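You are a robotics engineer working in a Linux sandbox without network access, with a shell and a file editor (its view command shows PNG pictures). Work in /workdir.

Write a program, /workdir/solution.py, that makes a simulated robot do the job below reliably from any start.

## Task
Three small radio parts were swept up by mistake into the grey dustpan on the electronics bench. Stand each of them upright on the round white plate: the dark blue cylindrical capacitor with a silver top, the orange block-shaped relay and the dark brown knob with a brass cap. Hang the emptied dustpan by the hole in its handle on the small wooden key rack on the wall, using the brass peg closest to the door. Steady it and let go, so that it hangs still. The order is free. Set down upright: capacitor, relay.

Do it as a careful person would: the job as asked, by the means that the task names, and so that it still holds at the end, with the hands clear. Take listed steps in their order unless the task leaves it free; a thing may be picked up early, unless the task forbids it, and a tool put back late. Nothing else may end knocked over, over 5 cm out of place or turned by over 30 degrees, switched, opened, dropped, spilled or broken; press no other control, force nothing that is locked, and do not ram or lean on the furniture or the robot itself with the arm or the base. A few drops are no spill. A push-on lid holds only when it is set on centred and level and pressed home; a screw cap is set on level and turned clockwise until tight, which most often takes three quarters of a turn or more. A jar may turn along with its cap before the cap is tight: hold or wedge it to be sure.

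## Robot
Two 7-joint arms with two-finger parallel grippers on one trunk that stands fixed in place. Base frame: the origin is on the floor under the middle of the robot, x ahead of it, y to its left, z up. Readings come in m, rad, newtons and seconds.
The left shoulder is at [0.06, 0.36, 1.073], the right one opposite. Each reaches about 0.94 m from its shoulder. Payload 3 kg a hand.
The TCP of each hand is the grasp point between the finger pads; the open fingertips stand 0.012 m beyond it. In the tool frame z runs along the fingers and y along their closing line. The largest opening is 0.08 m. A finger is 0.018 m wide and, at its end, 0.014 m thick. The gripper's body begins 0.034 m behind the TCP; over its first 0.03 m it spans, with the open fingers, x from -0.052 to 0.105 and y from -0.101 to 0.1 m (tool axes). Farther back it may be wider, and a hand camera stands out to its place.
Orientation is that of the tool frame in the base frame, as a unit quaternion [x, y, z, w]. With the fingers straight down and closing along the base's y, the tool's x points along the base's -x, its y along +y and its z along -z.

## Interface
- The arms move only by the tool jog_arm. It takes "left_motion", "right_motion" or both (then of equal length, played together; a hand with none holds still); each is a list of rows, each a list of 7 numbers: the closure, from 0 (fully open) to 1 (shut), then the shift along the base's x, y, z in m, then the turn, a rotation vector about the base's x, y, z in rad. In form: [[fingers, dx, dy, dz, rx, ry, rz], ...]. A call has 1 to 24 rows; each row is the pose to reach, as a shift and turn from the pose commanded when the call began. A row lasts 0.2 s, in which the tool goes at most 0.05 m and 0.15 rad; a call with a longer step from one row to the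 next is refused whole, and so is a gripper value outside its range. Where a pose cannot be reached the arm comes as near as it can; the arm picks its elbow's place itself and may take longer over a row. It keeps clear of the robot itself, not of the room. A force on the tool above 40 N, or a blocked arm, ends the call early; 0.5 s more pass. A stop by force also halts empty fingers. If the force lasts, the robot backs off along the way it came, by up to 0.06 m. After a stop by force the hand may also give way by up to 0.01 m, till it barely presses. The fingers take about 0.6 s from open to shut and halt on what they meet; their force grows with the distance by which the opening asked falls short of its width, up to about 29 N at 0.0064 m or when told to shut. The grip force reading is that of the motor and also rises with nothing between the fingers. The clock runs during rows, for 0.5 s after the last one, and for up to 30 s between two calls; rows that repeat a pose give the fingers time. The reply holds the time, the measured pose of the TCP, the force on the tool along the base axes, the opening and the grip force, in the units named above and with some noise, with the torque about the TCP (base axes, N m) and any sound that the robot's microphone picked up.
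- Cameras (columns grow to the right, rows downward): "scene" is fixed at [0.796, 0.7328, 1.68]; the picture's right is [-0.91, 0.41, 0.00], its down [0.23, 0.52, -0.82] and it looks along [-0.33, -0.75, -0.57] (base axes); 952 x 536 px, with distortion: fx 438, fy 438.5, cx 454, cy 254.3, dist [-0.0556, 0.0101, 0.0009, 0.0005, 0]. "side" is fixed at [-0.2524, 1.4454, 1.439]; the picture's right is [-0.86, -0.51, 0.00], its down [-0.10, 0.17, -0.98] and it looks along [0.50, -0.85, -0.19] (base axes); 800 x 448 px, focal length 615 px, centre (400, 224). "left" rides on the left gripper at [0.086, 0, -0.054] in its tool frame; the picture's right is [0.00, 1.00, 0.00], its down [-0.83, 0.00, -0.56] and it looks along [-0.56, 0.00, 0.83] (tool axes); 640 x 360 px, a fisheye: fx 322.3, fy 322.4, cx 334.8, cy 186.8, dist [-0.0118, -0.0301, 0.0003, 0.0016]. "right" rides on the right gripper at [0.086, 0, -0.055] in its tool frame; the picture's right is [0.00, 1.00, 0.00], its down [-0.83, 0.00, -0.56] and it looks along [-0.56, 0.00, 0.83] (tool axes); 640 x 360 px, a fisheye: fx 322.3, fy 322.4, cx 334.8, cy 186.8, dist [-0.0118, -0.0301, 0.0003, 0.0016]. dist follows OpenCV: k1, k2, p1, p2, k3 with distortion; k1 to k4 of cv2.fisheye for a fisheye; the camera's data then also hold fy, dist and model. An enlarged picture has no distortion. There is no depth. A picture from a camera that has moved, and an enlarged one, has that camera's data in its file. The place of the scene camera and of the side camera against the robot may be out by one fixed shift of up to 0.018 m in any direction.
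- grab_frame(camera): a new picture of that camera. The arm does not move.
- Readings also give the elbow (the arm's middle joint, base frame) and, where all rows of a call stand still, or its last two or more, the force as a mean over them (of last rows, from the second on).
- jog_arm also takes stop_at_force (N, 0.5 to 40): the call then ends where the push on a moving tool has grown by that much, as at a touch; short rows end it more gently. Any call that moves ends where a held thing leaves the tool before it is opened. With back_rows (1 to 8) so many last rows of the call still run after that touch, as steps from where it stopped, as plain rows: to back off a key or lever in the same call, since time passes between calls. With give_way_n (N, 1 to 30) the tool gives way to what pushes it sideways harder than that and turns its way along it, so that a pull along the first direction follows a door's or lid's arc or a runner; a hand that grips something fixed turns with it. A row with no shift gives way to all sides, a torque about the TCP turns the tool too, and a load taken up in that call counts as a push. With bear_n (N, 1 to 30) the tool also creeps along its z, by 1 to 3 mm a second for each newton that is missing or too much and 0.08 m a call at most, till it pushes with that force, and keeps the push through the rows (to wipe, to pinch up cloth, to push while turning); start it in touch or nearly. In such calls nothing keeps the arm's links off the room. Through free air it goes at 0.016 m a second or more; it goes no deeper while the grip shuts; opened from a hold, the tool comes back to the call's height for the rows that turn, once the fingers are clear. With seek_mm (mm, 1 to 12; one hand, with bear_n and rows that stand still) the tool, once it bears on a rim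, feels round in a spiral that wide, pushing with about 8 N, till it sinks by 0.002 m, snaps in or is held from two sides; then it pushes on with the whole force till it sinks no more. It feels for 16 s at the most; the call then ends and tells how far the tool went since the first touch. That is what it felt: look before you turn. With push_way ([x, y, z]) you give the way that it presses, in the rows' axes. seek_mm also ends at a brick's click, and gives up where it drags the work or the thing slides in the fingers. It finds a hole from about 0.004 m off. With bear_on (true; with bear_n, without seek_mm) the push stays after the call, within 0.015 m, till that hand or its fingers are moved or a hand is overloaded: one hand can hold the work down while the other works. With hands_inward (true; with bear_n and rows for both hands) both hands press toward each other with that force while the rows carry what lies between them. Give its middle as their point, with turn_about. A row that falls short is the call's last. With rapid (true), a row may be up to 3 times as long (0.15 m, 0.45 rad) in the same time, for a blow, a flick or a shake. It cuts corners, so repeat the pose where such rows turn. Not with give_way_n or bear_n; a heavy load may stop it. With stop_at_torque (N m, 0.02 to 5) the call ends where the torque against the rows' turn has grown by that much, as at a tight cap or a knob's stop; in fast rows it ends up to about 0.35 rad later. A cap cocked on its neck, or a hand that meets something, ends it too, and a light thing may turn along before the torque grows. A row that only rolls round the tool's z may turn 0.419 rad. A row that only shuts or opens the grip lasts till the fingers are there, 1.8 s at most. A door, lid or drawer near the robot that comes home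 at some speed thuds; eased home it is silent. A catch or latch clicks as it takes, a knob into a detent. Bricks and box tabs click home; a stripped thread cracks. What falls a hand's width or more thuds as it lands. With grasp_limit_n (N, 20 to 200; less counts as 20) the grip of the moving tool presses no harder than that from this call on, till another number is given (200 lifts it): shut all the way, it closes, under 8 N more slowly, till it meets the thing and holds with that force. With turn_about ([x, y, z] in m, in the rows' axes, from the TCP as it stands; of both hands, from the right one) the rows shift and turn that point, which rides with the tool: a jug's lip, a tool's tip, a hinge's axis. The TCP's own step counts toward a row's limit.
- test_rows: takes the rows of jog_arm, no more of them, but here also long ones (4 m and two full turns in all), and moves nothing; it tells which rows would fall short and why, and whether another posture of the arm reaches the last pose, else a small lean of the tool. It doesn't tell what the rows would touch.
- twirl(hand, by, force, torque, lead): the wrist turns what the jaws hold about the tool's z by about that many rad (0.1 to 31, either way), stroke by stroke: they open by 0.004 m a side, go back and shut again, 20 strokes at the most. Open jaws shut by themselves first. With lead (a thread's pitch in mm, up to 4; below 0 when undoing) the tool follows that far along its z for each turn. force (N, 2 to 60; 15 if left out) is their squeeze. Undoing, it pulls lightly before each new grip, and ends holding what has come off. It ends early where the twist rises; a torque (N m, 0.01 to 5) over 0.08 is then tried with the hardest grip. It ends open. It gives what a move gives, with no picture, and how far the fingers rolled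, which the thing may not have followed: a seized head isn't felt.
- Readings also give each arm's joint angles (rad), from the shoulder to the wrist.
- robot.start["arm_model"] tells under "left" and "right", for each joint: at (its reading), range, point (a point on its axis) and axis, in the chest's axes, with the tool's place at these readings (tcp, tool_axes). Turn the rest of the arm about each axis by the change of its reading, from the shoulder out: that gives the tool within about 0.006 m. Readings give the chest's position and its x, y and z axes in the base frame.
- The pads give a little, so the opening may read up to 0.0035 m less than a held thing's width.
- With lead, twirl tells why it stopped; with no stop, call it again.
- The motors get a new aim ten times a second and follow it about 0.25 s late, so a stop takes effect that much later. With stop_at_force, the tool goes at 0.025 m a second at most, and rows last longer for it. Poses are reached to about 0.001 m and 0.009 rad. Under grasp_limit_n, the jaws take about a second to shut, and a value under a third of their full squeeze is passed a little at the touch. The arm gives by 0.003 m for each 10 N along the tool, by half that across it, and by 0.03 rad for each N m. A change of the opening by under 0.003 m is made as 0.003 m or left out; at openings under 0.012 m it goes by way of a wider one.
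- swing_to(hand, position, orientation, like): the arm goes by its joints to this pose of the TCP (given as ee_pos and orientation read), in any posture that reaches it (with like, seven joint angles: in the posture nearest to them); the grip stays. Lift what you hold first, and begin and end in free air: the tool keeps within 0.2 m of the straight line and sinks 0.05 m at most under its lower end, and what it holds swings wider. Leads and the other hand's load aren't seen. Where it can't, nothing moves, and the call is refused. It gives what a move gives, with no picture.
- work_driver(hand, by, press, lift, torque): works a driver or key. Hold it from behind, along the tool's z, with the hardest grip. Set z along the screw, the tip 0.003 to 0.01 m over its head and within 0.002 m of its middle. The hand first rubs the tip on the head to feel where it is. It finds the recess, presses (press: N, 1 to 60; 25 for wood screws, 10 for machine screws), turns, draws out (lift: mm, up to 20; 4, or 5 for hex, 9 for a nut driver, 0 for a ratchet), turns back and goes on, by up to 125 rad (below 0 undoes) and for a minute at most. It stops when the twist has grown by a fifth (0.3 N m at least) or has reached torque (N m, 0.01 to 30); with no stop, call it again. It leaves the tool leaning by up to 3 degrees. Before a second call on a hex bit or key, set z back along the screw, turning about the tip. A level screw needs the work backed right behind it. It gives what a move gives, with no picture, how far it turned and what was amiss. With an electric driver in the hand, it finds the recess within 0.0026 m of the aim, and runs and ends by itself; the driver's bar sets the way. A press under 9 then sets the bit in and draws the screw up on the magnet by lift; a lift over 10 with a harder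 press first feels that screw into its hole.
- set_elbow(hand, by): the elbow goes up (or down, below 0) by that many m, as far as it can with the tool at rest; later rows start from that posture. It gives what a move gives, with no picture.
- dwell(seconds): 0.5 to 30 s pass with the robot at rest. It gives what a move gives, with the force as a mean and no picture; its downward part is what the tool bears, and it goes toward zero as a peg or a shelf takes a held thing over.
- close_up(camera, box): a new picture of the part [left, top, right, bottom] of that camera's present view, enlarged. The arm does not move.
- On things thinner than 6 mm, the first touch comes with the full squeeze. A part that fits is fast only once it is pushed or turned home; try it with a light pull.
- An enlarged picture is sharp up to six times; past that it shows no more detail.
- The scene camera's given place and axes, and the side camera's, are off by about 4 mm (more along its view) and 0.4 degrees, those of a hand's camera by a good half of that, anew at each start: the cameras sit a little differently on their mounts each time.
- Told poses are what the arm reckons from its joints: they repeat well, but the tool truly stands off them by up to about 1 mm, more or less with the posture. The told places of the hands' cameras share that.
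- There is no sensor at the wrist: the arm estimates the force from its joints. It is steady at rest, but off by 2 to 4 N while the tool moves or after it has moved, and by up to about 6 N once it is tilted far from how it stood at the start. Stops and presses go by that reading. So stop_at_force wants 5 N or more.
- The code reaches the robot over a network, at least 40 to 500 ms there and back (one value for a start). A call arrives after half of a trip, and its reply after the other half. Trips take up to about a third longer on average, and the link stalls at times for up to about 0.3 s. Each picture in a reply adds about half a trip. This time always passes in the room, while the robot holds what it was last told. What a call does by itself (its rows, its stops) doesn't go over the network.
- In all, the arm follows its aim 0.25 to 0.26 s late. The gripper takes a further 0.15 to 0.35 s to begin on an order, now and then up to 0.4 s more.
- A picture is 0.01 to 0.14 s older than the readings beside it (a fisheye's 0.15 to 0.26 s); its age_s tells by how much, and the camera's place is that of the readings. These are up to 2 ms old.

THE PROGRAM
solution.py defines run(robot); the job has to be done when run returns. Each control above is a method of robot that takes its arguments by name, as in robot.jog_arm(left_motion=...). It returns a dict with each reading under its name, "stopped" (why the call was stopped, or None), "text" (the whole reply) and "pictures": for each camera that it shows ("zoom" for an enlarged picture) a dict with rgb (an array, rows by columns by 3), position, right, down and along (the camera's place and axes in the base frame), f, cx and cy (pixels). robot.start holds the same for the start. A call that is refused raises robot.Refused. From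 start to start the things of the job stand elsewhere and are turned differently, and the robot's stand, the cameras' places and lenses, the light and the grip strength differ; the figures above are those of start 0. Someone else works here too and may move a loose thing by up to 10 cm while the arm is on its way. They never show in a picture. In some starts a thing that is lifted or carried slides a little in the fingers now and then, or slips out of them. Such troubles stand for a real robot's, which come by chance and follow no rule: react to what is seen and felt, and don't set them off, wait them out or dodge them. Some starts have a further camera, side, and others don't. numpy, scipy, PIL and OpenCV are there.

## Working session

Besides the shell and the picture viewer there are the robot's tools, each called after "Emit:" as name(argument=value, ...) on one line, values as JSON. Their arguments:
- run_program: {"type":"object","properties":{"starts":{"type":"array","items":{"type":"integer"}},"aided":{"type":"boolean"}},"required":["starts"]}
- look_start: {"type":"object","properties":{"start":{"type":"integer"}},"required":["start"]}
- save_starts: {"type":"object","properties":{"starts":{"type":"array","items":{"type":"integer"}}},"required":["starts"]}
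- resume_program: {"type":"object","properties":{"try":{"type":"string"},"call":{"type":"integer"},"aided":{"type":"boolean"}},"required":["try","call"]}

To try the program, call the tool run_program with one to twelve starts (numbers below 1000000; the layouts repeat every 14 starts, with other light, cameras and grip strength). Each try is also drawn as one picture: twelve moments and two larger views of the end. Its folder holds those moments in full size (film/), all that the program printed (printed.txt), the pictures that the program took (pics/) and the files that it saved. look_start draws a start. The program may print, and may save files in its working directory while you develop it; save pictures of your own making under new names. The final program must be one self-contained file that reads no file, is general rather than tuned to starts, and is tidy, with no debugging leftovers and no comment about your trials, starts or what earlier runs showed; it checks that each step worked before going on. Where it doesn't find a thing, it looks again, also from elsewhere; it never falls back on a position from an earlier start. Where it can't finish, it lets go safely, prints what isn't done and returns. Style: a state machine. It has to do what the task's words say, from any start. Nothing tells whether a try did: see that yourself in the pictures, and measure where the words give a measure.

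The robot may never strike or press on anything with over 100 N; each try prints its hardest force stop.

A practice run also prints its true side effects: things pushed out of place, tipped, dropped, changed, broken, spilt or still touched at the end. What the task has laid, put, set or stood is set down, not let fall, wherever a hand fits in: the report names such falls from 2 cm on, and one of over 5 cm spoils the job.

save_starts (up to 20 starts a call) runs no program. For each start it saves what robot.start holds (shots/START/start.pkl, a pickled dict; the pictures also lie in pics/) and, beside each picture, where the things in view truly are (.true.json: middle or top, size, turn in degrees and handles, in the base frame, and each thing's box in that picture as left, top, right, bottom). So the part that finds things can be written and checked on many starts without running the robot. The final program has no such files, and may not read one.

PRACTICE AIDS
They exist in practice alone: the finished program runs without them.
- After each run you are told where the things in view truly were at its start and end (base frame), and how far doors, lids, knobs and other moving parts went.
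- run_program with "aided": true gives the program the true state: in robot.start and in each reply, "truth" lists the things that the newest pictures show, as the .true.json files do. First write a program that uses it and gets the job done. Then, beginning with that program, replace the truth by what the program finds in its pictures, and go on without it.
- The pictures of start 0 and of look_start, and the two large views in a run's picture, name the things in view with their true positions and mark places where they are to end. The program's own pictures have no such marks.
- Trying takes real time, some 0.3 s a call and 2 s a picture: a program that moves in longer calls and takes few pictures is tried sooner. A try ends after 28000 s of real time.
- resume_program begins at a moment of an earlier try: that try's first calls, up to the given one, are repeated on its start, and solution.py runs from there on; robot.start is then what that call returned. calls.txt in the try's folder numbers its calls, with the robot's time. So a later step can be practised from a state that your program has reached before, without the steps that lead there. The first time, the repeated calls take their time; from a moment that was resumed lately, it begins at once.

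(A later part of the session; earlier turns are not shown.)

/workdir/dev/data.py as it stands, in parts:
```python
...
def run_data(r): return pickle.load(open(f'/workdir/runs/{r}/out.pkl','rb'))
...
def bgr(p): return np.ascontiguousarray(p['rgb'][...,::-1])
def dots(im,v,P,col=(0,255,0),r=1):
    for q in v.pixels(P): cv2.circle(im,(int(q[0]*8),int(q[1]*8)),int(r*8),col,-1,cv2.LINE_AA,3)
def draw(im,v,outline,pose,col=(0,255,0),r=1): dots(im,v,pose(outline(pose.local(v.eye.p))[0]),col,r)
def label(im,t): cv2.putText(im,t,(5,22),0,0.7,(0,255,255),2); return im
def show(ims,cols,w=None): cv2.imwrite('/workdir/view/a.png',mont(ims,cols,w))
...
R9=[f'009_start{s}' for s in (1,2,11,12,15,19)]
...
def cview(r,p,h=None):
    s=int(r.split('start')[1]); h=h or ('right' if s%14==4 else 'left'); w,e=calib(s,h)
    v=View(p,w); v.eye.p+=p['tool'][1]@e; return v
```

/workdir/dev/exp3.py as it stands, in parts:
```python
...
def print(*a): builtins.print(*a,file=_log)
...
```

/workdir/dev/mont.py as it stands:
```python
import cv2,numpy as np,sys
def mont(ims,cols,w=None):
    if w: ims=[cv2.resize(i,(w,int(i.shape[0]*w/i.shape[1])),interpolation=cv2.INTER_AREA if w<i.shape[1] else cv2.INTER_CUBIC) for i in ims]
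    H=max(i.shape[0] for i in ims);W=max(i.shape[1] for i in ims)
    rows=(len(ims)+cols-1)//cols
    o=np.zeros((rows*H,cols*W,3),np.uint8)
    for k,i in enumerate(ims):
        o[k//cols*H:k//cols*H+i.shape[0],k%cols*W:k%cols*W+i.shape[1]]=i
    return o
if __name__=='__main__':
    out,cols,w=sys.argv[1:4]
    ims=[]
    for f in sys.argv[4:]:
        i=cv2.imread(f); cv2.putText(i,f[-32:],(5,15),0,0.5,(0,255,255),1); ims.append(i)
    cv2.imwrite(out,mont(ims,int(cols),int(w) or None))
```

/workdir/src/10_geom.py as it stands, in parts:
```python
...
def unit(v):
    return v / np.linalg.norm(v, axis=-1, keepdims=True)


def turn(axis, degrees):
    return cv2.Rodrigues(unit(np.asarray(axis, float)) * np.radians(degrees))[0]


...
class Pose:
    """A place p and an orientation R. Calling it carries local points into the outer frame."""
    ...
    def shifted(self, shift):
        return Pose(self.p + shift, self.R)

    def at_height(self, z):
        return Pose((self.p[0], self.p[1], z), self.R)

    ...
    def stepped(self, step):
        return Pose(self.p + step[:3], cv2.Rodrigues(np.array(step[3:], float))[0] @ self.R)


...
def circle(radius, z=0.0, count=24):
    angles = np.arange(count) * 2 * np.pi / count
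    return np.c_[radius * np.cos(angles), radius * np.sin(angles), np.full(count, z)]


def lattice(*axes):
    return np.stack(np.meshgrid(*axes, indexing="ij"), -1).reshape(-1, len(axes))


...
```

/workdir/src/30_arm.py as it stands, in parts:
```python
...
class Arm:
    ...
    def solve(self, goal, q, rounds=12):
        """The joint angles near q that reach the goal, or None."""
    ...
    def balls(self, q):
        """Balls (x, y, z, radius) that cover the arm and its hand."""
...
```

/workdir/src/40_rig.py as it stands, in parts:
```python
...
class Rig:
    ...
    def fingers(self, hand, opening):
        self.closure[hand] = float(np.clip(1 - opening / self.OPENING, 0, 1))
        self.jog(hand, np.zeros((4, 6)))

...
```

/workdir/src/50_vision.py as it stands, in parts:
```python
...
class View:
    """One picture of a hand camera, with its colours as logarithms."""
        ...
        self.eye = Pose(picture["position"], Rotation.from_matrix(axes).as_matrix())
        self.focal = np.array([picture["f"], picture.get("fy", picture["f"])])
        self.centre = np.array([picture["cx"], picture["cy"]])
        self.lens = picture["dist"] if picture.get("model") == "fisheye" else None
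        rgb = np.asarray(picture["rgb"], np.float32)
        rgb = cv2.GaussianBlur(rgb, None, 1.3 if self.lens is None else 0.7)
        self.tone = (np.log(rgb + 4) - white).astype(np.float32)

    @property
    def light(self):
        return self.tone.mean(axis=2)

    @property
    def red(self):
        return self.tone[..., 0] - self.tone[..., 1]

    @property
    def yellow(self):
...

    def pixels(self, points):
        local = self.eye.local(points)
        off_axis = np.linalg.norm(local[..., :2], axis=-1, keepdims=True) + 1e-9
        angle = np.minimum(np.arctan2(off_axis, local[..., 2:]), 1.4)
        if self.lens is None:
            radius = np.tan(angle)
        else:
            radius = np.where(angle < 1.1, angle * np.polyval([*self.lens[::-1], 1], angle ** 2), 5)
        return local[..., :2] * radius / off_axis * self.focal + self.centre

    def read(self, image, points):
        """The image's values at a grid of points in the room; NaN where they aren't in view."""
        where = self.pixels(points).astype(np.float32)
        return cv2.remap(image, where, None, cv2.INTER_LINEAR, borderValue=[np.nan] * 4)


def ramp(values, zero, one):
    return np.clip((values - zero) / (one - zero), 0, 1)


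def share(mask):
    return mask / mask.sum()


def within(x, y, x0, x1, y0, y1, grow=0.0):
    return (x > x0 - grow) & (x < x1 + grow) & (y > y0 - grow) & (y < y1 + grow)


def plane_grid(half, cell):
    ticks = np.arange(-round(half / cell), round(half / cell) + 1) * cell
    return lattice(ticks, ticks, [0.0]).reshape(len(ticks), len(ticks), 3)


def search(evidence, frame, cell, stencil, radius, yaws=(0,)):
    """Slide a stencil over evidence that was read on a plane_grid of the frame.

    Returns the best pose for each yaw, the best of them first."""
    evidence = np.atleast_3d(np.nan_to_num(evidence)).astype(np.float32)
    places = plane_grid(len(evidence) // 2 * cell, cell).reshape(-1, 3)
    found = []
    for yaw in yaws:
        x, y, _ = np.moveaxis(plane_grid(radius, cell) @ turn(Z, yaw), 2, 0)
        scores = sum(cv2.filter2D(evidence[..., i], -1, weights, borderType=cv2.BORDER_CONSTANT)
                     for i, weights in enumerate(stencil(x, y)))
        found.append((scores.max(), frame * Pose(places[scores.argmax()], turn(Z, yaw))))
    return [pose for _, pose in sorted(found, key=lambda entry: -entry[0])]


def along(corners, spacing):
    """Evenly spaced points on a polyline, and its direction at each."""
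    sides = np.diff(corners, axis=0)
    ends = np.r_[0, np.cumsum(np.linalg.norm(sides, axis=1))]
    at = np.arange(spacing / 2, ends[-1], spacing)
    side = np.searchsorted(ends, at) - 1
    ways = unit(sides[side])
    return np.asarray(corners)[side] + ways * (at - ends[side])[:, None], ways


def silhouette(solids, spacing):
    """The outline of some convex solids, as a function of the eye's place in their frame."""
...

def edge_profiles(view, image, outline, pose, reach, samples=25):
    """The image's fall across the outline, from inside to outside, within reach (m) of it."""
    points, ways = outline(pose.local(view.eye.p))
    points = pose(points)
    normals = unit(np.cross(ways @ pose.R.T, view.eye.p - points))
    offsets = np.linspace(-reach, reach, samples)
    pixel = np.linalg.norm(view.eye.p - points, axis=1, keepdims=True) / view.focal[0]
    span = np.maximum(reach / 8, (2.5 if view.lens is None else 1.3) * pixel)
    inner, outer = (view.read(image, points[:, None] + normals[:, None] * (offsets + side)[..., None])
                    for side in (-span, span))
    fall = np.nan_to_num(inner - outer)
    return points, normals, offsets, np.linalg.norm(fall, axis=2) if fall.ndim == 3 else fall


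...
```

View /workdir/view/a.png

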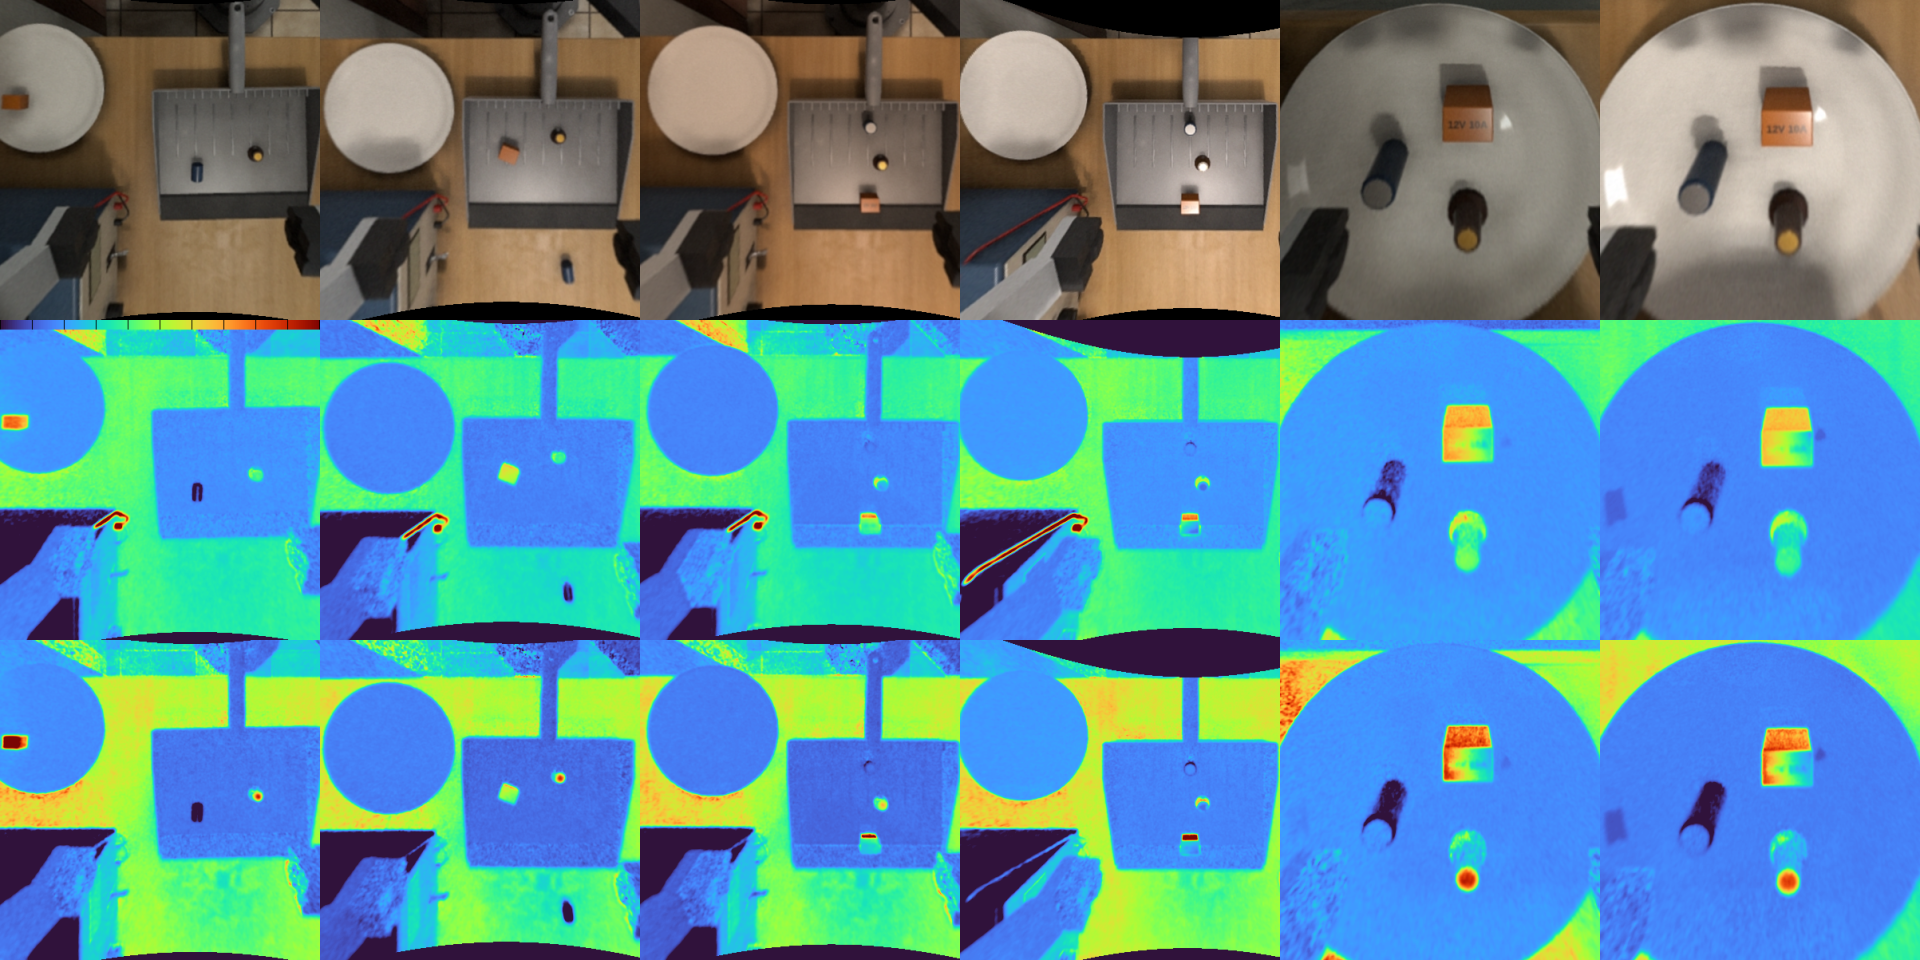

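```bash
cd /workdir; cat > src/20_shapes.py <<'E'


def block(x, y, z):
    """A box from its ranges: its centre, then its three half edges."""
    low, high = np.sort([x, y, z]).T
    return np.vstack([(low + high) / 2, np.diag(high - low) / 2])


def placed(pose, boxes):
    boxes = np.reshape(boxes, (-1, 4, 3)) @ pose.R.T
    boxes[:, 0] += pose.p
    return boxes


def corners(box):
    return box[0] + lattice((-1, 1), (-1, 1), (-1, 1)) @ box[1:]


def box_gap(these, those):
    """The least distance between two sets of boxes, by their separating axes."""
    a, b = np.broadcast_arrays(these[:, None], those[None])
    crossed = np.cross(unit(a[:, :, 1:, None]), unit(b[:, :, None, 1:])).reshape(*a.shape[:2], 9, 3)
    axes = unit(np.concatenate([a[:, :, 1:], b[:, :, 1:], crossed + 1e-9], axis=2))
    spans = np.concatenate([a[:, :, :1] - b[:, :, :1], a[:, :, 1:], b[:, :, 1:]], axis=2)
    lengths = np.abs(axes @ spans.swapaxes(2, 3))
    return (2 * lengths[..., 0] - lengths.sum(axis=3)).max(axis=2).min()


def ball_gap(balls, boxes):
    """The least distance between balls (x, y, z, radius) and boxes."""
    local = np.einsum("nmk,mik->nmi", balls[:, None, :3] - boxes[:, 0], unit(boxes[:, 1:]))
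    outside = np.maximum(np.abs(local) - np.linalg.norm(boxes[:, 1:], axis=2), 0)
    return (np.linalg.norm(outside, axis=2) - balls[:, 3:]).min()


def mirrored(points):
    return np.vstack([points, np.multiply(points, (1, -1, 1))])


def tilt(axis):
    """The angle (degrees) between a unit vector and straight up."""
    return np.degrees(np.arccos(np.clip(axis[2], -1, 1)))


# ---------------------------------------------------------------- shapes (m)

# The bench frame has its origin on the floor under the free corner of the bench top;
# x runs along the front edge and y points away from the wall.
BENCH_Z, BENCH_THICKNESS, WALL_Y = 0.86, 0.03, -0.71
FURNITURE = np.array([
    block((0, 2), (WALL_Y, 0), (0, BENCH_Z)),                   # bench
    block((-3, 3), (-2, WALL_Y), (0, 3)),                       # wall
    block((-1.1, -0.15), (-2, WALL_Y + 0.022), (0, 2.1)),       # door and frame
    block((-0.35, -0.29), (-2, WALL_Y + 0.08), (0.92, 0.98)),   # door knob
    block((0.02, 2), (-2, WALL_Y + 0.28), (1.255, 1.29)),       # shelf
    block((0.02, 0.045), (-2, WALL_Y + 0.115), (0, 1.29)),      # shelf's leg
    block((0.56, 2), (-2, WALL_Y + 0.26), (1.29, 1.6)),         # books
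    block((0.25, 1), (-2, WALL_Y + 0.365), (0, 1.01)),          # instruments with their controls
    block((0.29, 1), (-2, WALL_Y + 0.33), (0, 1.1)),            # fan and oscilloscope top
])

PLATE_RADIUS, PLATE_RIM_Z, PLATE_WELL_Z = 0.1, 0.88, 0.866

PAN_LENGTH, PAN_HALF, PAN_HEIGHT, PAN_FLOOR, LIP_X, HANDLE_TIP_X = 0.214, 0.1225, 0.05, 0.0035, 0.171, -0.128
PAN_SOLIDS = [mirrored([(0, PAN_HALF, 0), (0, PAN_HALF, PAN_HEIGHT), (0.05, PAN_HALF, PAN_HEIGHT), (PAN_LENGTH, PAN_HALF, 0)]),
    mirrored([(0.01,0.012,0.043),(0.01,0.001,0.056),(-0.06,0.011,0.049),(-0.12,0.0099,0.0545),(-0.1225,0.0085,0.0545),(-0.128,0.0015,0.0545),(-0.12,0.005,0.0625),(-0.12,0.005,0.0465),(0,0.001,0.03)])]

# Edges on the side of an open finger that faces the camera, in the tool frame.
FINGER_EDGES = [[(0.011, 0.0474, 0.0085), (0.011, 0.0474, -0.006), (0.011, 0.0378, -0.0152)],
                [(0.011, 0.04, 0.0085), (0.011, 0.0524, 0.0085), (0.011, 0.0524, -0.0058), (0.011, 0.0645, -0.0215)]]
E
cat > src/65_parts.py <<'E'


def blue(view):
    return ramp(view.red + view.yellow, -0.08, -0.25)


def orange(view):
    return ramp(view.red, 0.33, 0.42) * ramp(view.yellow, 0.35, 0.5)


def brown(view):
    dark = ramp(view.light - np.percentile(view.light, 70), -0.2, -0.5)
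    body = dark * ramp(view.red, 0.08, 0.18) * ramp(view.red - view.yellow, -0.08, 0.02) * ramp(view.red, 0.7, 0.6)
    brass = ramp(view.yellow - view.red, 0.25, 0.4) * ramp(view.red, 0.4, 0.3)
    return np.maximum(body, brass)


# A part's frame lies in its middle, with z up when it stands upright.
Kind = namedtuple("Kind", "name colour solids round rests")
CAPACITOR = Kind("capacitor", blue, [np.r_[circle(0.0092, -0.0125), circle(0.0092, 0.0115), circle(0.008, 0.0127)]],
                 True, [turn(X, 0), turn(X, 90), turn(X, 180)])
RELAY = Kind("relay", orange, [lattice((-0.0139, 0.0139), (-0.0099, 0.0099), (-0.0109, 0.0109))],
             False, [turn(X, 0), turn(X, 90), turn(Y, 90), turn(X, 180)])
KNOB = Kind("knob", brown, [np.r_[circle(0.0128, -0.008), circle(0.0128, -0.006)],
                            np.r_[circle(0.008, -0.006), circle(0.008, 0.0075)]],
            True, [turn(X, 0), turn(X, 110), turn(X, 180)])
KINDS = (RELAY, KNOB, CAPACITOR)


def spot_part(kind, views, frame, half, allowed=None):
    """The place on a level plane where the views show most of a part's colour, and how much."""
    cell = 0.002
    grid = frame(plane_grid(half, cell))
    seen = [np.nan_to_num(view.read(kind.colour(view), grid)) for view in views]
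    blobs = [cv2.GaussianBlur(image, None, 4) - 1.5 * cv2.GaussianBlur(image, None, 12) for image in seen]
    scores = np.mean(blobs, axis=0)
    if allowed:
        scores *= allowed(grid)
    return grid.reshape(-1, 3)[scores.argmax()], scores.max()


def end_face(kind, view, pose, end):
    """Whether the top (end 1) or bottom (-1) face looks like the top: from -1 to 1, 0 if unseen."""
    height = kind.solids[-1][:, 2].max()
    facing = ramp(end * pose.R[:, 2] @ unit(view.eye.p - pose.p), 0.2, 0.45)
    size = (0.01, 0.0045) if kind is RELAY else (0.004, 0.004)
    patch = pose(plane_grid(1, 0.05) * (*size, 0) + end * height * Z)
    light = view.read(view.light, patch)
    if kind is KNOB or np.isnan(light).any():
        return 0.0
    if kind is RELAY:
        printed = np.mean(cv2.morphologyEx(light, cv2.MORPH_CLOSE, np.ones((13, 25))) - light > 0.15)
        return facing * view.read(orange(view), patch).mean() ** 0.5 * (2 * ramp(printed, 0.03, 0.12) - 1)
    glare = ramp(np.median(light) - np.percentile(view.light, 70), 0.2, 0.4)
    return facing * (1 - glare) * (1 - 2 * view.read(blue(view), patch).mean())


def read_part(kind, views, place, floor):
    """The likeliest pose of a part that rests near the place, its support and its lead."""
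    outline, points = silhouette(kind.solids, 0.0015), np.vstack(kind.solids)
    found = []
    for rest in kind.rests:
        centre = (*place[:2], floor - (points @ rest[2]).min())
        level = abs(rest[2, 2]) > 0.99
        for yaw in [0] if kind.round and level else range(0, 180 if level else 360, 30):
            pose = Pose(centre, turn(Z, yaw) @ rest)
            moves = SLIDE if kind.round and level else SLIDE_AND_TURN
            pose = fit(views, kind.colour, outline, pose, moves, (0.01, 0.006), 0.5)[0]
            pose, support = fit(views, tone, outline, pose, moves, (0.004, 0.0025, 0.0015, 0.0015), 0.25)
            marks = [end_face(kind, view, pose, 1) - max(0, end_face(kind, view, pose, -1)) for view in views]
            found.append((support + 0.3 * np.clip(sum(marks), -1, 1), support, pose))
    score, support, pose = max(found, key=lambda entry: entry[0])
    rival = max(entry[0] for entry in found if entry[2].R[:, 2] @ pose.R[:, 2] < 0.8)
    return pose, support, score - rival
E
python - <<'E'
s=open('src/50_vision.py').read()
a=s.index('    @property\n    def light'); b=s.index('    def pixels')
s=s[:a].rstrip()+'''
        self.light = self.tone.mean(axis=2)
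        self.red, self.yellow = (self.tone[..., i] - self.tone[..., i + 1] for i in (0, 1))
        self.images = {}

    def image(self, cue):
        """The image that a cue, a function of the view, makes of this view."""
        if cue not in self.images:
            self.images[cue] = cue(self).astype(np.float32)
        return self.images[cue]

'''+s[b:]
s=s.replace('''    def read(self, image, points):
        """The image's values at a grid of points in the room; NaN where they aren't in view."""''','''    def read(self, cue, points):
        """A cue's values at a grid of points in the room; NaN where they aren't in view."""''').replace('cv2.remap(image,','cv2.remap(self.image(cue),')
a=s.index('def edge_profiles')
s=s[:a]+'''def nearest_edges(view, cue, outline, pose, reach):
    """For points on an outline: their normals, and the distance and contrast of an edge within reach.

    A cue with one channel has to fall from the inside outward; in colour any change counts."""
    points, ways = outline(pose.local(view.eye.p))
    points = pose(points)
    normals = unit(np.cross(ways @ pose.R.T, view.eye.p - points))
    offsets = np.linspace(-reach, reach, 25)
    pixel = np.linalg.norm(view.eye.p - points, axis=1, keepdims=True) / view.focal[0]
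    span = np.maximum(reach / 8, (2.5 if view.lens is None else 1.3) * pixel)
    inner, outer = (view.read(cue, points[:, None] + normals[:, None] * (offsets + side)[..., None])
                    for side in (-span, span))
    fall = np.nan_to_num(inner - outer)
    if fall.ndim == 3:
        fall = np.linalg.norm(fall, axis=2)
    peak = (fall * (1 - 0.5 * (offsets / reach) ** 2)).argmax(axis=1)
    return points, normals, offsets[peak], fall[np.arange(len(peak)), peak]


def fit(views, cue, outline, pose, moves, reaches, contrast):
    """Draw an outline onto the edges that the views show.

    moves holds the steps (shift, rotation vector) by which the pose may change. Returns the
    pose and its support: the share of the outline that lies on an edge of that contrast."""
    for reach in reaches:
        edges = [nearest_edges(view, cue, outline, pose, reach) for view in views]
        points, normals, offsets, fall = map(np.concatenate, zip(*edges))
        strength = ramp(fall, contrast / 3, contrast)
        slopes = np.c_[normals, np.cross(points - pose.p, normals)] @ moves.T
        damping = 0.002 * slopes.T @ slopes + 1e-9 * np.eye(len(moves))
        misses = offsets
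        for scale in (1, 0.5, 0.3, 0.2, 0.2):
            weighted = slopes.T * strength / (1 + (misses / (scale * reach)) ** 2) ** 2
            amounts = np.linalg.solve(weighted @ slopes + damping, weighted @ offsets)
            misses = offsets - slopes @ amounts
        pose = pose.stepped(amounts @ moves)
    return pose, np.mean(strength * ramp(np.abs(misses), 0.6 * reach, 0.15 * reach))


def best_fit(views, cue, outline, guesses, moves, reaches, contrast):
    return max((fit(views, cue, outline, guess, moves, reaches, contrast) for guess in guesses),
               key=lambda found: found[1])


SLIDE, SLIDE_AND_TURN = np.eye(6)[:2], np.eye(6)[[0, 1, 5]]


def tone(view):
    return view.tone


def light(view):
    return view.light - np.percentile(view.light, 70)
'''
open('src/50_vision.py','w').write(s)
s=open('src/65_parts.py').read()
s=s.replace('kind.colour(view), grid','kind.colour, grid').replace('orange(view), patch','orange, patch').replace('blue(view), patch','blue, patch')
s=s.replace('light = view.read(view.light, patch)','shade = view.read(light, patch)').replace('isnan(light)','isnan(shade)').replace('morphologyEx(light','morphologyEx(shade').replace(') - light >',') - shade >').replace('np.median(light) - np.percentile(view.light, 70)','np.median(shade)').replace('view.light - np.percentile(view.light, 70)','view.image(light)')
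open('src/65_parts.py','w').write(s)
E
cat > src/60_find.py <<'E'


def wood(view):
    return ramp(view.red + view.yellow, 0.08, 0.36) * ramp(view.yellow, 0.05, 0.14)


def pale_wood(view):
    return view.image(wood) * ramp(view.yellow - view.red, -0.08, 0)


def grey(view):
    return 0.5 - view.image(wood)


def white(view):
    return view.image(light) + view.image(grey)


def grey_shade(view):
    return (1 - view.image(wood)) * np.clip(view.light - np.median(view.light), -0.4, 0.4)


# ---------------------------------------------------------------- finding things

def colour_cast(picture):
    """The tint of the picture's bright grey things."""
    view = View(picture)
    bright = view.tone[view.light > np.percentile(view.light, 65)]
    warmth = bright[:, 0] - bright[:, 2]
    neutral = bright[warmth <= np.percentile(warmth, 40)]
    return np.median(neutral - neutral.mean(axis=1, keepdims=True), axis=0)


def mount_offset(view, tool):
    """How far the camera sits off its given place (tool axes), told by the open fingers."""
    edges = np.concatenate([along(np.multiply(edge, (1, side, 1)), 0.001)
                            for edge in FINGER_EDGES for side in (1, -1)], axis=1)
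    across = np.arange(-3, 4) * 0.002
    guesses = [tool.shifted(view.eye.R @ shift) for shift in lattice(across, across, (-0.005, 0, 0.005))]
    pose, support = best_fit([view], tone, lambda eye: edges, guesses, np.eye(6)[:3], (0.002, 0.0015, 0.001), 0.25)
    return (tool.p - pose.p) @ tool.R, support


def find_bench(views):
    """The bench frame, from the two edges of the wooden top that meet at its free corner."""
    def stencil(x, y):
        top = within(x, y, 0, 0.8, -0.5, 0)
        rim = top & ((x < 0.04) | (y > -0.04))
        beside = within(x, y, -0.05, 0.8, -0.5, 0.05) & ~top
        return {pale_wood: share(rim) - share(beside) - share(within(x, y, -0.3, 0, -0.4, 0))}

    def outline(eye):
        heights = BENCH_Z - BENCH_THICKNESS * np.array([eye[1] > 0, eye[0] < 0])
        front = along(np.array([(0.7, 0, 0), (0, 0, 0)]) + heights[0] * Z, 0.01)
        end = along(np.array([(0, 0, 0), (0, -0.5, 0)]) + heights[1] * Z, 0.01)
        return np.concatenate([front, end], axis=1)

    guesses = search(views, Pose((0.4, 0, BENCH_Z)), 1.1, 0.0125, stencil, 0.82, range(0, 360, 4))
    guesses = [pose.at_height(0) for pose in guesses[:12]]
    return max((best_fit([view], pale_wood, outline, guesses, SLIDE_AND_TURN, (0.04, 0.03, 0.02, 0.01), 0.3)
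                for view in views), key=lambda found: found[1])


def find_plate(view, bench):
    def stencil(x, y):
        radius = np.hypot(x, y)
        return {white: share(radius < PLATE_RADIUS - 0.005) - share(abs(radius - PLATE_RADIUS - 0.012) < 0.008)}

    guesses = search([view], bench * Pose((0.15, -0.35, PLATE_RIM_Z)), 0.4, 0.005, stencil, 0.125)
    outline = silhouette([circle(PLATE_RADIUS, count=72)], 0.008)
    return best_fit([view], white, outline, guesses, SLIDE, (0.015, 0.008, 0.006), 0.4)


def find_pan(view, bench):
    def stencil(x, y):
        tray, lip = (within(x, y, x0, x1, -PAN_HALF, PAN_HALF) for x0, x1 in ((0, LIP_X), (LIP_X, PAN_LENGTH)))
        whole = tray | lip | within(x, y, HANDLE_TIP_X, 0, -0.02, 0.02)
        around = within(x, y, 0, PAN_LENGTH, -PAN_HALF, PAN_HALF, 0.035) & ~whole
        return {grey: share(whole) - share(around), grey_shade: share(tray & (x > 0.1)) - share(lip)}

    frame = bench * Pose((0.15, -0.25, BENCH_Z + 0.01))
    guesses = search([view], frame, 0.45, 0.0075, stencil, 0.3, range(0, 360, 5))
    guesses = [pose.at_height(BENCH_Z) for pose in guesses[:4]]
    outline = silhouette(PAN_SOLIDS, 0.006)
    return best_fit([view], grey, outline, guesses, SLIDE_AND_TURN, (0.03, 0.02, 0.012, 0.008, 0.006), 0.4)
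E
python - <<'E'
s=open('/workdir/src/50_vision.py').read()
a=s.index('def search'); b=s.index('def along')
s=s[:a]+'''def search(views, frame, half, cell, stencil, radius, yaws=(0,)):
    """Slide a stencil of weights for some cues over a square in the frame's xy plane.

    Returns the best pose for each yaw, the best of them first."""
    grid, seen, found = plane_grid(half, cell), {}, []
    for yaw in yaws:
        x, y, _ = np.moveaxis(plane_grid(radius, cell) @ turn(Z, yaw), 2, 0)
        scores = 0
        for cue, weights in stencil(x, y).items():
            if cue not in seen:
                seen[cue] = np.nan_to_num(np.fmin.reduce([view.read(cue, frame(grid)) for view in views]))
            scores += cv2.filter2D(seen[cue], -1, weights, borderType=cv2.BORDER_CONSTANT)
        found.append((scores.max(), frame * Pose(grid.reshape(-1, 3)[scores.argmax()], turn(Z, yaw))))
    return [pose for _, pose in sorted(found, key=lambda entry: -entry[0])]


'''+s[b:]
open('/workdir/src/50_vision.py','w').write(s)
E
cat > dev/t4.py <<'E'
from data import *
K={'relay':RELAY,'spare knob':KNOB,'capacitor':CAPACITOR}
ims=[]
for r in R9:
    d=run_data(r)
    for n,kind in K.items():
        for tag in ('up','ly'):
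            ks=[k for k in d if k.startswith(n+'|'+tag)]; vs=[cview(r,d[k]) for k in ks]; T=d[ks[-1]]['truth'][n]; o=[]
            if tag=='ly' and T['tilt']<20 and kind is not KNOB: continue
            for sel in ([0],[1],[2],[0,1],[0,1,2]):
                V=[vs[i] for i in sel]; t=time.time()
                c,sc=spot_part(kind,V,Pose(T['centre']).at_height(0.875),0.05)
                pose,sup,lead=read_part(kind,V,c,T['foot_top_z'][0]+(0.001 if T['tilt']==4 else 0))
                o.append('| %.2f %.1f %3d s%.2f l%.2f'%(sc,np.linalg.norm(pose.p-T['centre'])*1e3,tilt(pose.R[:,2]),sup,lead))
            print(r[9:],n[-5:],T['tilt'],*o,'%.1fs'%(time.time()-t))
E
python dev/t4.py
```

```text
1 relay 4 | 0.32 2.2  90 s0.69 l0.03 | 0.50 0.3   0 s0.50 l0.21 | 0.55 0.4   0 s0.85 l0.44 | 0.34 0.7   0 s0.53 l0.35 | 0.41 0.4   0 s0.64 l0.45 0.7s
1 relay 90 | 0.35 0.9  90 s0.85 l0.15 | 0.53 0.6  90 s0.80 l0.00 | 0.50 0.2  90 s0.84 l0.50 | 0.39 0.8  90 s0.75 l0.16 | 0.42 0.3  90 s0.71 l0.40 0.7s
1  knob 0 | 0.24 0.3   0 s0.79 l0.26 | 0.41 0.2   0 s0.98 l0.34 | 0.46 0.6   0 s0.93 l0.32 | 0.29 0.2   0 s0.84 l0.39 | 0.31 0.1   0 s0.82 l0.41 0.2s
1  knob 0 | 0.21 0.9   0 s0.72 l0.17 | 0.41 1.4   0 s0.94 l0.23 | 0.48 1.0   0 s0.91 l0.29 | 0.28 1.1   0 s0.69 l0.20 | 0.32 1.0   0 s0.65 l0.22 0.2s
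1 citor 0 | 0.25 0.4 180 s0.81 l0.06 | 0.35 1.6   0 s0.81 l0.56 | 0.33 0.8   0 s0.80 l0.55 | 0.29 1.4   0 s0.74 l0.54 | 0.29 0.7   0 s0.66 l0.41 0.3s
2 relay 4 | 0.30 2.3  90 s0.66 l0.01 | 0.51 0.5   0 s0.47 l0.10 | 0.55 0.7   0 s0.81 l0.47 | 0.34 0.9   0 s0.47 l0.12 | 0.41 0.7   0 s0.58 l0.26 0.7s
2 relay 90 | 0.53 1.3  90 s0.82 l0.00 | 0.53 1.6 180 s0.76 l0.02 | 0.53 5.0  90 s0.73 l0.02 | 0.53 0.4  90 s0.50 l0.00 | 0.53 0.8  90 s0.54 l0.00 0.8s
2  knob 0 | 0.23 0.7   0 s0.90 l0.27 | 0.39 0.6   0 s0.98 l0.38 | 0.47 0.7   0 s0.94 l0.33 | 0.27 0.6   0 s0.93 l0.46 | 0.31 0.6   0 s0.93 l0.50 0.3s
2  knob 0 | 0.24 0.4   0 s0.85 l0.20 | 0.40 0.2   0 s0.99 l0.39 | 0.46 0.2   0 s0.93 l0.32 | 0.28 0.3   0 s0.90 l0.43 | 0.32 0.2   0 s0.89 l0.49 0.3s
2 citor 0 | 0.29 0.9 180 s0.81 l0.07 | 0.34 0.5   0 s0.84 l0.56 | 0.29 1.0   0 s0.81 l0.55 | 0.30 0.5   0 s0.78 l0.48 | 0.29 0.5   0 s0.71 l0.49 0.2s
2 citor 90 | 0.44 1.1  90 s0.98 l0.29 | 0.49 0.8  90 s0.78 l0.02 | 0.48 1.0  90 s0.75 l0.45 | 0.46 0.9  90 s0.84 l0.23 | 0.46 0.9  90 s0.79 l0.48 0.2s
11 relay 4 | 0.30 2.2  90 s0.70 l0.04 | 0.51 0.4   0 s0.48 l0.11 | 0.55 1.2   0 s0.84 l0.44 | 0.34 0.9   0 s0.50 l0.23 | 0.40 1.1   0 s0.63 l0.29 0.7s
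11  knob 0 | 0.20 1.1   0 s0.87 l0.25 | 0.40 0.6   0 s0.99 l0.37 | 0.45 0.6   0 s0.93 l0.28 | 0.26 0.8   0 s0.89 l0.44 | 0.30 0.6   0 s0.80 l0.41 0.3s
11  knob 0 | 0.27 0.7   0 s0.83 l0.34 | 0.35 0.2   0 s0.98 l0.38 | 0.44 0.8   0 s0.92 l0.28 | 0.27 0.1   0 s0.84 l0.37 | 0.29 0.0   0 s0.77 l0.37 0.3s
11 citor 0 | 0.28 0.7 180 s0.78 l0.06 | 0.27 1.0   0 s0.85 l0.55 | 0.22 0.6   0 s0.77 l0.52 | 0.25 0.8   0 s0.79 l0.67 | 0.24 0.6   0 s0.74 l0.54 0.2s
12 relay 4 | 0.33 2.7  90 s0.70 l0.04 | 0.49 0.7   0 s0.52 l0.22 | 0.55 0.2   0 s0.88 l0.47 | 0.34 1.2   0 s0.56 l0.20 | 0.41 0.1   0 s0.63 l0.35 0.7s
12 relay 90 | 0.30 1.0   0 s0.83 l0.00 | 0.54 0.8  90 s0.79 l0.08 | 0.53 0.7  90 s0.87 l0.00 | 0.35 1.2 180 s0.78 l0.05 | 0.41 0.7  90 s0.72 l0.02 0.7s
12  knob 0 | 0.20 0.4   0 s0.79 l0.25 | 0.39 0.3   0 s0.98 l0.33 | 0.47 1.2   0 s0.91 l0.24 | 0.27 0.3   0 s0.85 l0.40 | 0.31 0.4   0 s0.74 l0.35 0.3s
12  knob 0 | 0.15 4.2 110 s0.48 l0.01 | 0.36 1.3   0 s0.95 l0.24 | 0.46 1.4   0 s0.88 l0.22 | 0.24 1.2   0 s0.64 l0.12 | 0.30 1.2   0 s0.63 l0.18 0.3s
12 citor 0 | 0.21 0.5 180 s0.76 l0.08 | 0.27 1.3   0 s0.74 l0.45 | 0.18 1.6   0 s0.72 l0.45 | 0.23 1.0   0 s0.69 l0.50 | 0.21 0.5   0 s0.52 l0.29 0.2s
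12 citor 90 | 0.44 3.0  90 s0.93 l0.27 | 0.47 2.5  90 s0.88 l0.08 | 0.46 2.0  90 s0.65 l0.37 | 0.46 2.5  90 s0.77 l0.21 | 0.46 2.3  90 s0.62 l0.43 0.2s
15 relay 4 | 0.34 1.8  90 s0.73 l0.04 | 0.49 0.7   0 s0.56 l0.26 | 0.54 0.1   0 s0.88 l0.46 | 0.34 0.6   0 s0.61 l0.26 | 0.41 0.1   0 s0.64 l0.28 0.7s
15 relay 90 | 0.37 0.2  90 s0.86 l0.08 | 0.52 0.2  90 s0.92 l0.00 | 0.52 15.1  90 s0.44 l0.03 | 0.34 0.2  90 s0.90 l0.30 | 0.38 0.1  90 s0.89 l0.33 0.7s
15  knob 0 | 0.21 0.5   0 s0.76 l0.19 | 0.42 0.6   0 s0.98 l0.32 | 0.47 0.6   0 s0.91 l0.25 | 0.28 0.6   0 s0.87 l0.39 | 0.32 0.6   0 s0.89 l0.44 0.3s
15  knob 0 | 0.25 0.5   0 s0.72 l0.17 | 0.33 0.8   0 s0.93 l0.24 | 0.47 0.7   0 s0.83 l0.18 | 0.26 0.7   0 s0.75 l0.27 | 0.29 0.7   0 s0.79 l0.34 0.3s
15 citor 0 | 0.32 1.5 180 s0.79 l0.09 | 0.28 1.0   0 s0.80 l0.52 | 0.22 0.9   0 s0.75 l0.48 | 0.28 1.1   0 s0.73 l0.64 | 0.25 0.7   0 s0.68 l0.50 0.2s
15 citor 90 | 0.44 4.0  90 s0.71 l0.26 | 0.43 4.3  90 s0.78 l0.42 | 0.45 5.1  90 s0.80 l0.00 | 0.43 4.0  90 s0.51 l0.19 | 0.44 4.4  90 s0.36 l0.11 0.2s
19 relay 4 | 0.29 2.2  90 s0.69 l0.03 | 0.49 1.0   0 s0.50 l0.22 | 0.54 0.9   0 s0.83 l0.47 | 0.33 1.0   0 s0.50 l0.29 | 0.40 1.2   0 s0.62 l0.32 0.7s
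19  knob 0 | 0.24 0.6   0 s0.84 l0.26 | 0.41 0.4   0 s0.97 l0.33 | 0.44 0.7   0 s0.92 l0.25 | 0.29 0.5   0 s0.89 l0.42 | 0.32 0.5   0 s0.88 l0.46 0.2s
19  knob 0 | 0.25 0.5   0 s0.82 l0.26 | 0.41 0.5   0 s0.97 l0.34 | 0.44 0.4   0 s0.92 l0.26 | 0.29 0.5   0 s0.89 l0.43 | 0.32 0.5   0 s0.88 l0.46 0.3s
19 citor 0 | 0.25 0.6 180 s0.72 l0.02 | 0.23 0.9   0 s0.85 l0.54 | 0.17 1.0   0 s0.78 l0.54 | 0.22 0.8   0 s0.79 l0.62 | 0.20 0.7   0 s0.65 l0.47 0.2s
19 citor 90 | 0.49 1.9  90 s0.83 l0.08 | 0.50 1.8  90 s0.85 l0.11 | 0.50 1.9  90 s0.88 l0.10 | 0.50 1.9  90 s0.78 l0.10 | 0.50 1.9  90 s0.79 l0.09 0.2s
```

```bash
cd /workdir; cat > dev/t5.py <<'E'
from data import *
K={'relay':RELAY,'spare knob':KNOB,'capacitor':CAPACITOR}
ims=[]
for r,n,tag in [('009_start15','relay','ly'),('009_start12','relay','ly'),('009_start2','relay','up'),('009_start12','capacitor','up'),('009_start15','capacitor','ly'),('009_start19','capacitor','ly')]:
    d=run_data(r); kind=K[n]
    ks=[k for k in d if k.startswith(n+'|'+tag)]; T=d[ks[-1]]['truth'][n]
    for k in ks:
        v=cview(r,d[k])
        c,sc=spot_part(kind,[v],Pose(T['centre']).at_height(0.875),0.05)
        pose,sup,lead=read_part(kind,[v],c,T['foot_top_z'][0])
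        im=bgr(d[k]); draw(im,v,silhouette(kind.solids,0.0015),pose,r=2); dots(im,v,pose([(0,0,.012)]),(0,0,255),5); dots(im,v,[c],(255,0,0),5)
        q=np.clip(v.pixels(pose.p),200,440).astype(int); im=im[q[1]-200:q[1]+200,q[0]-200:q[0]+200].copy()
        ims.append(label(im,'%d %.2f %.2f m%.2f %.2f'%(tilt(pose.R[:,2]),sup,lead,end_face(kind,v,pose,1),end_face(kind,v,pose,-1))))
show(ims,6,320)
E
python dev/t5.py
```

```text
(no output)
```

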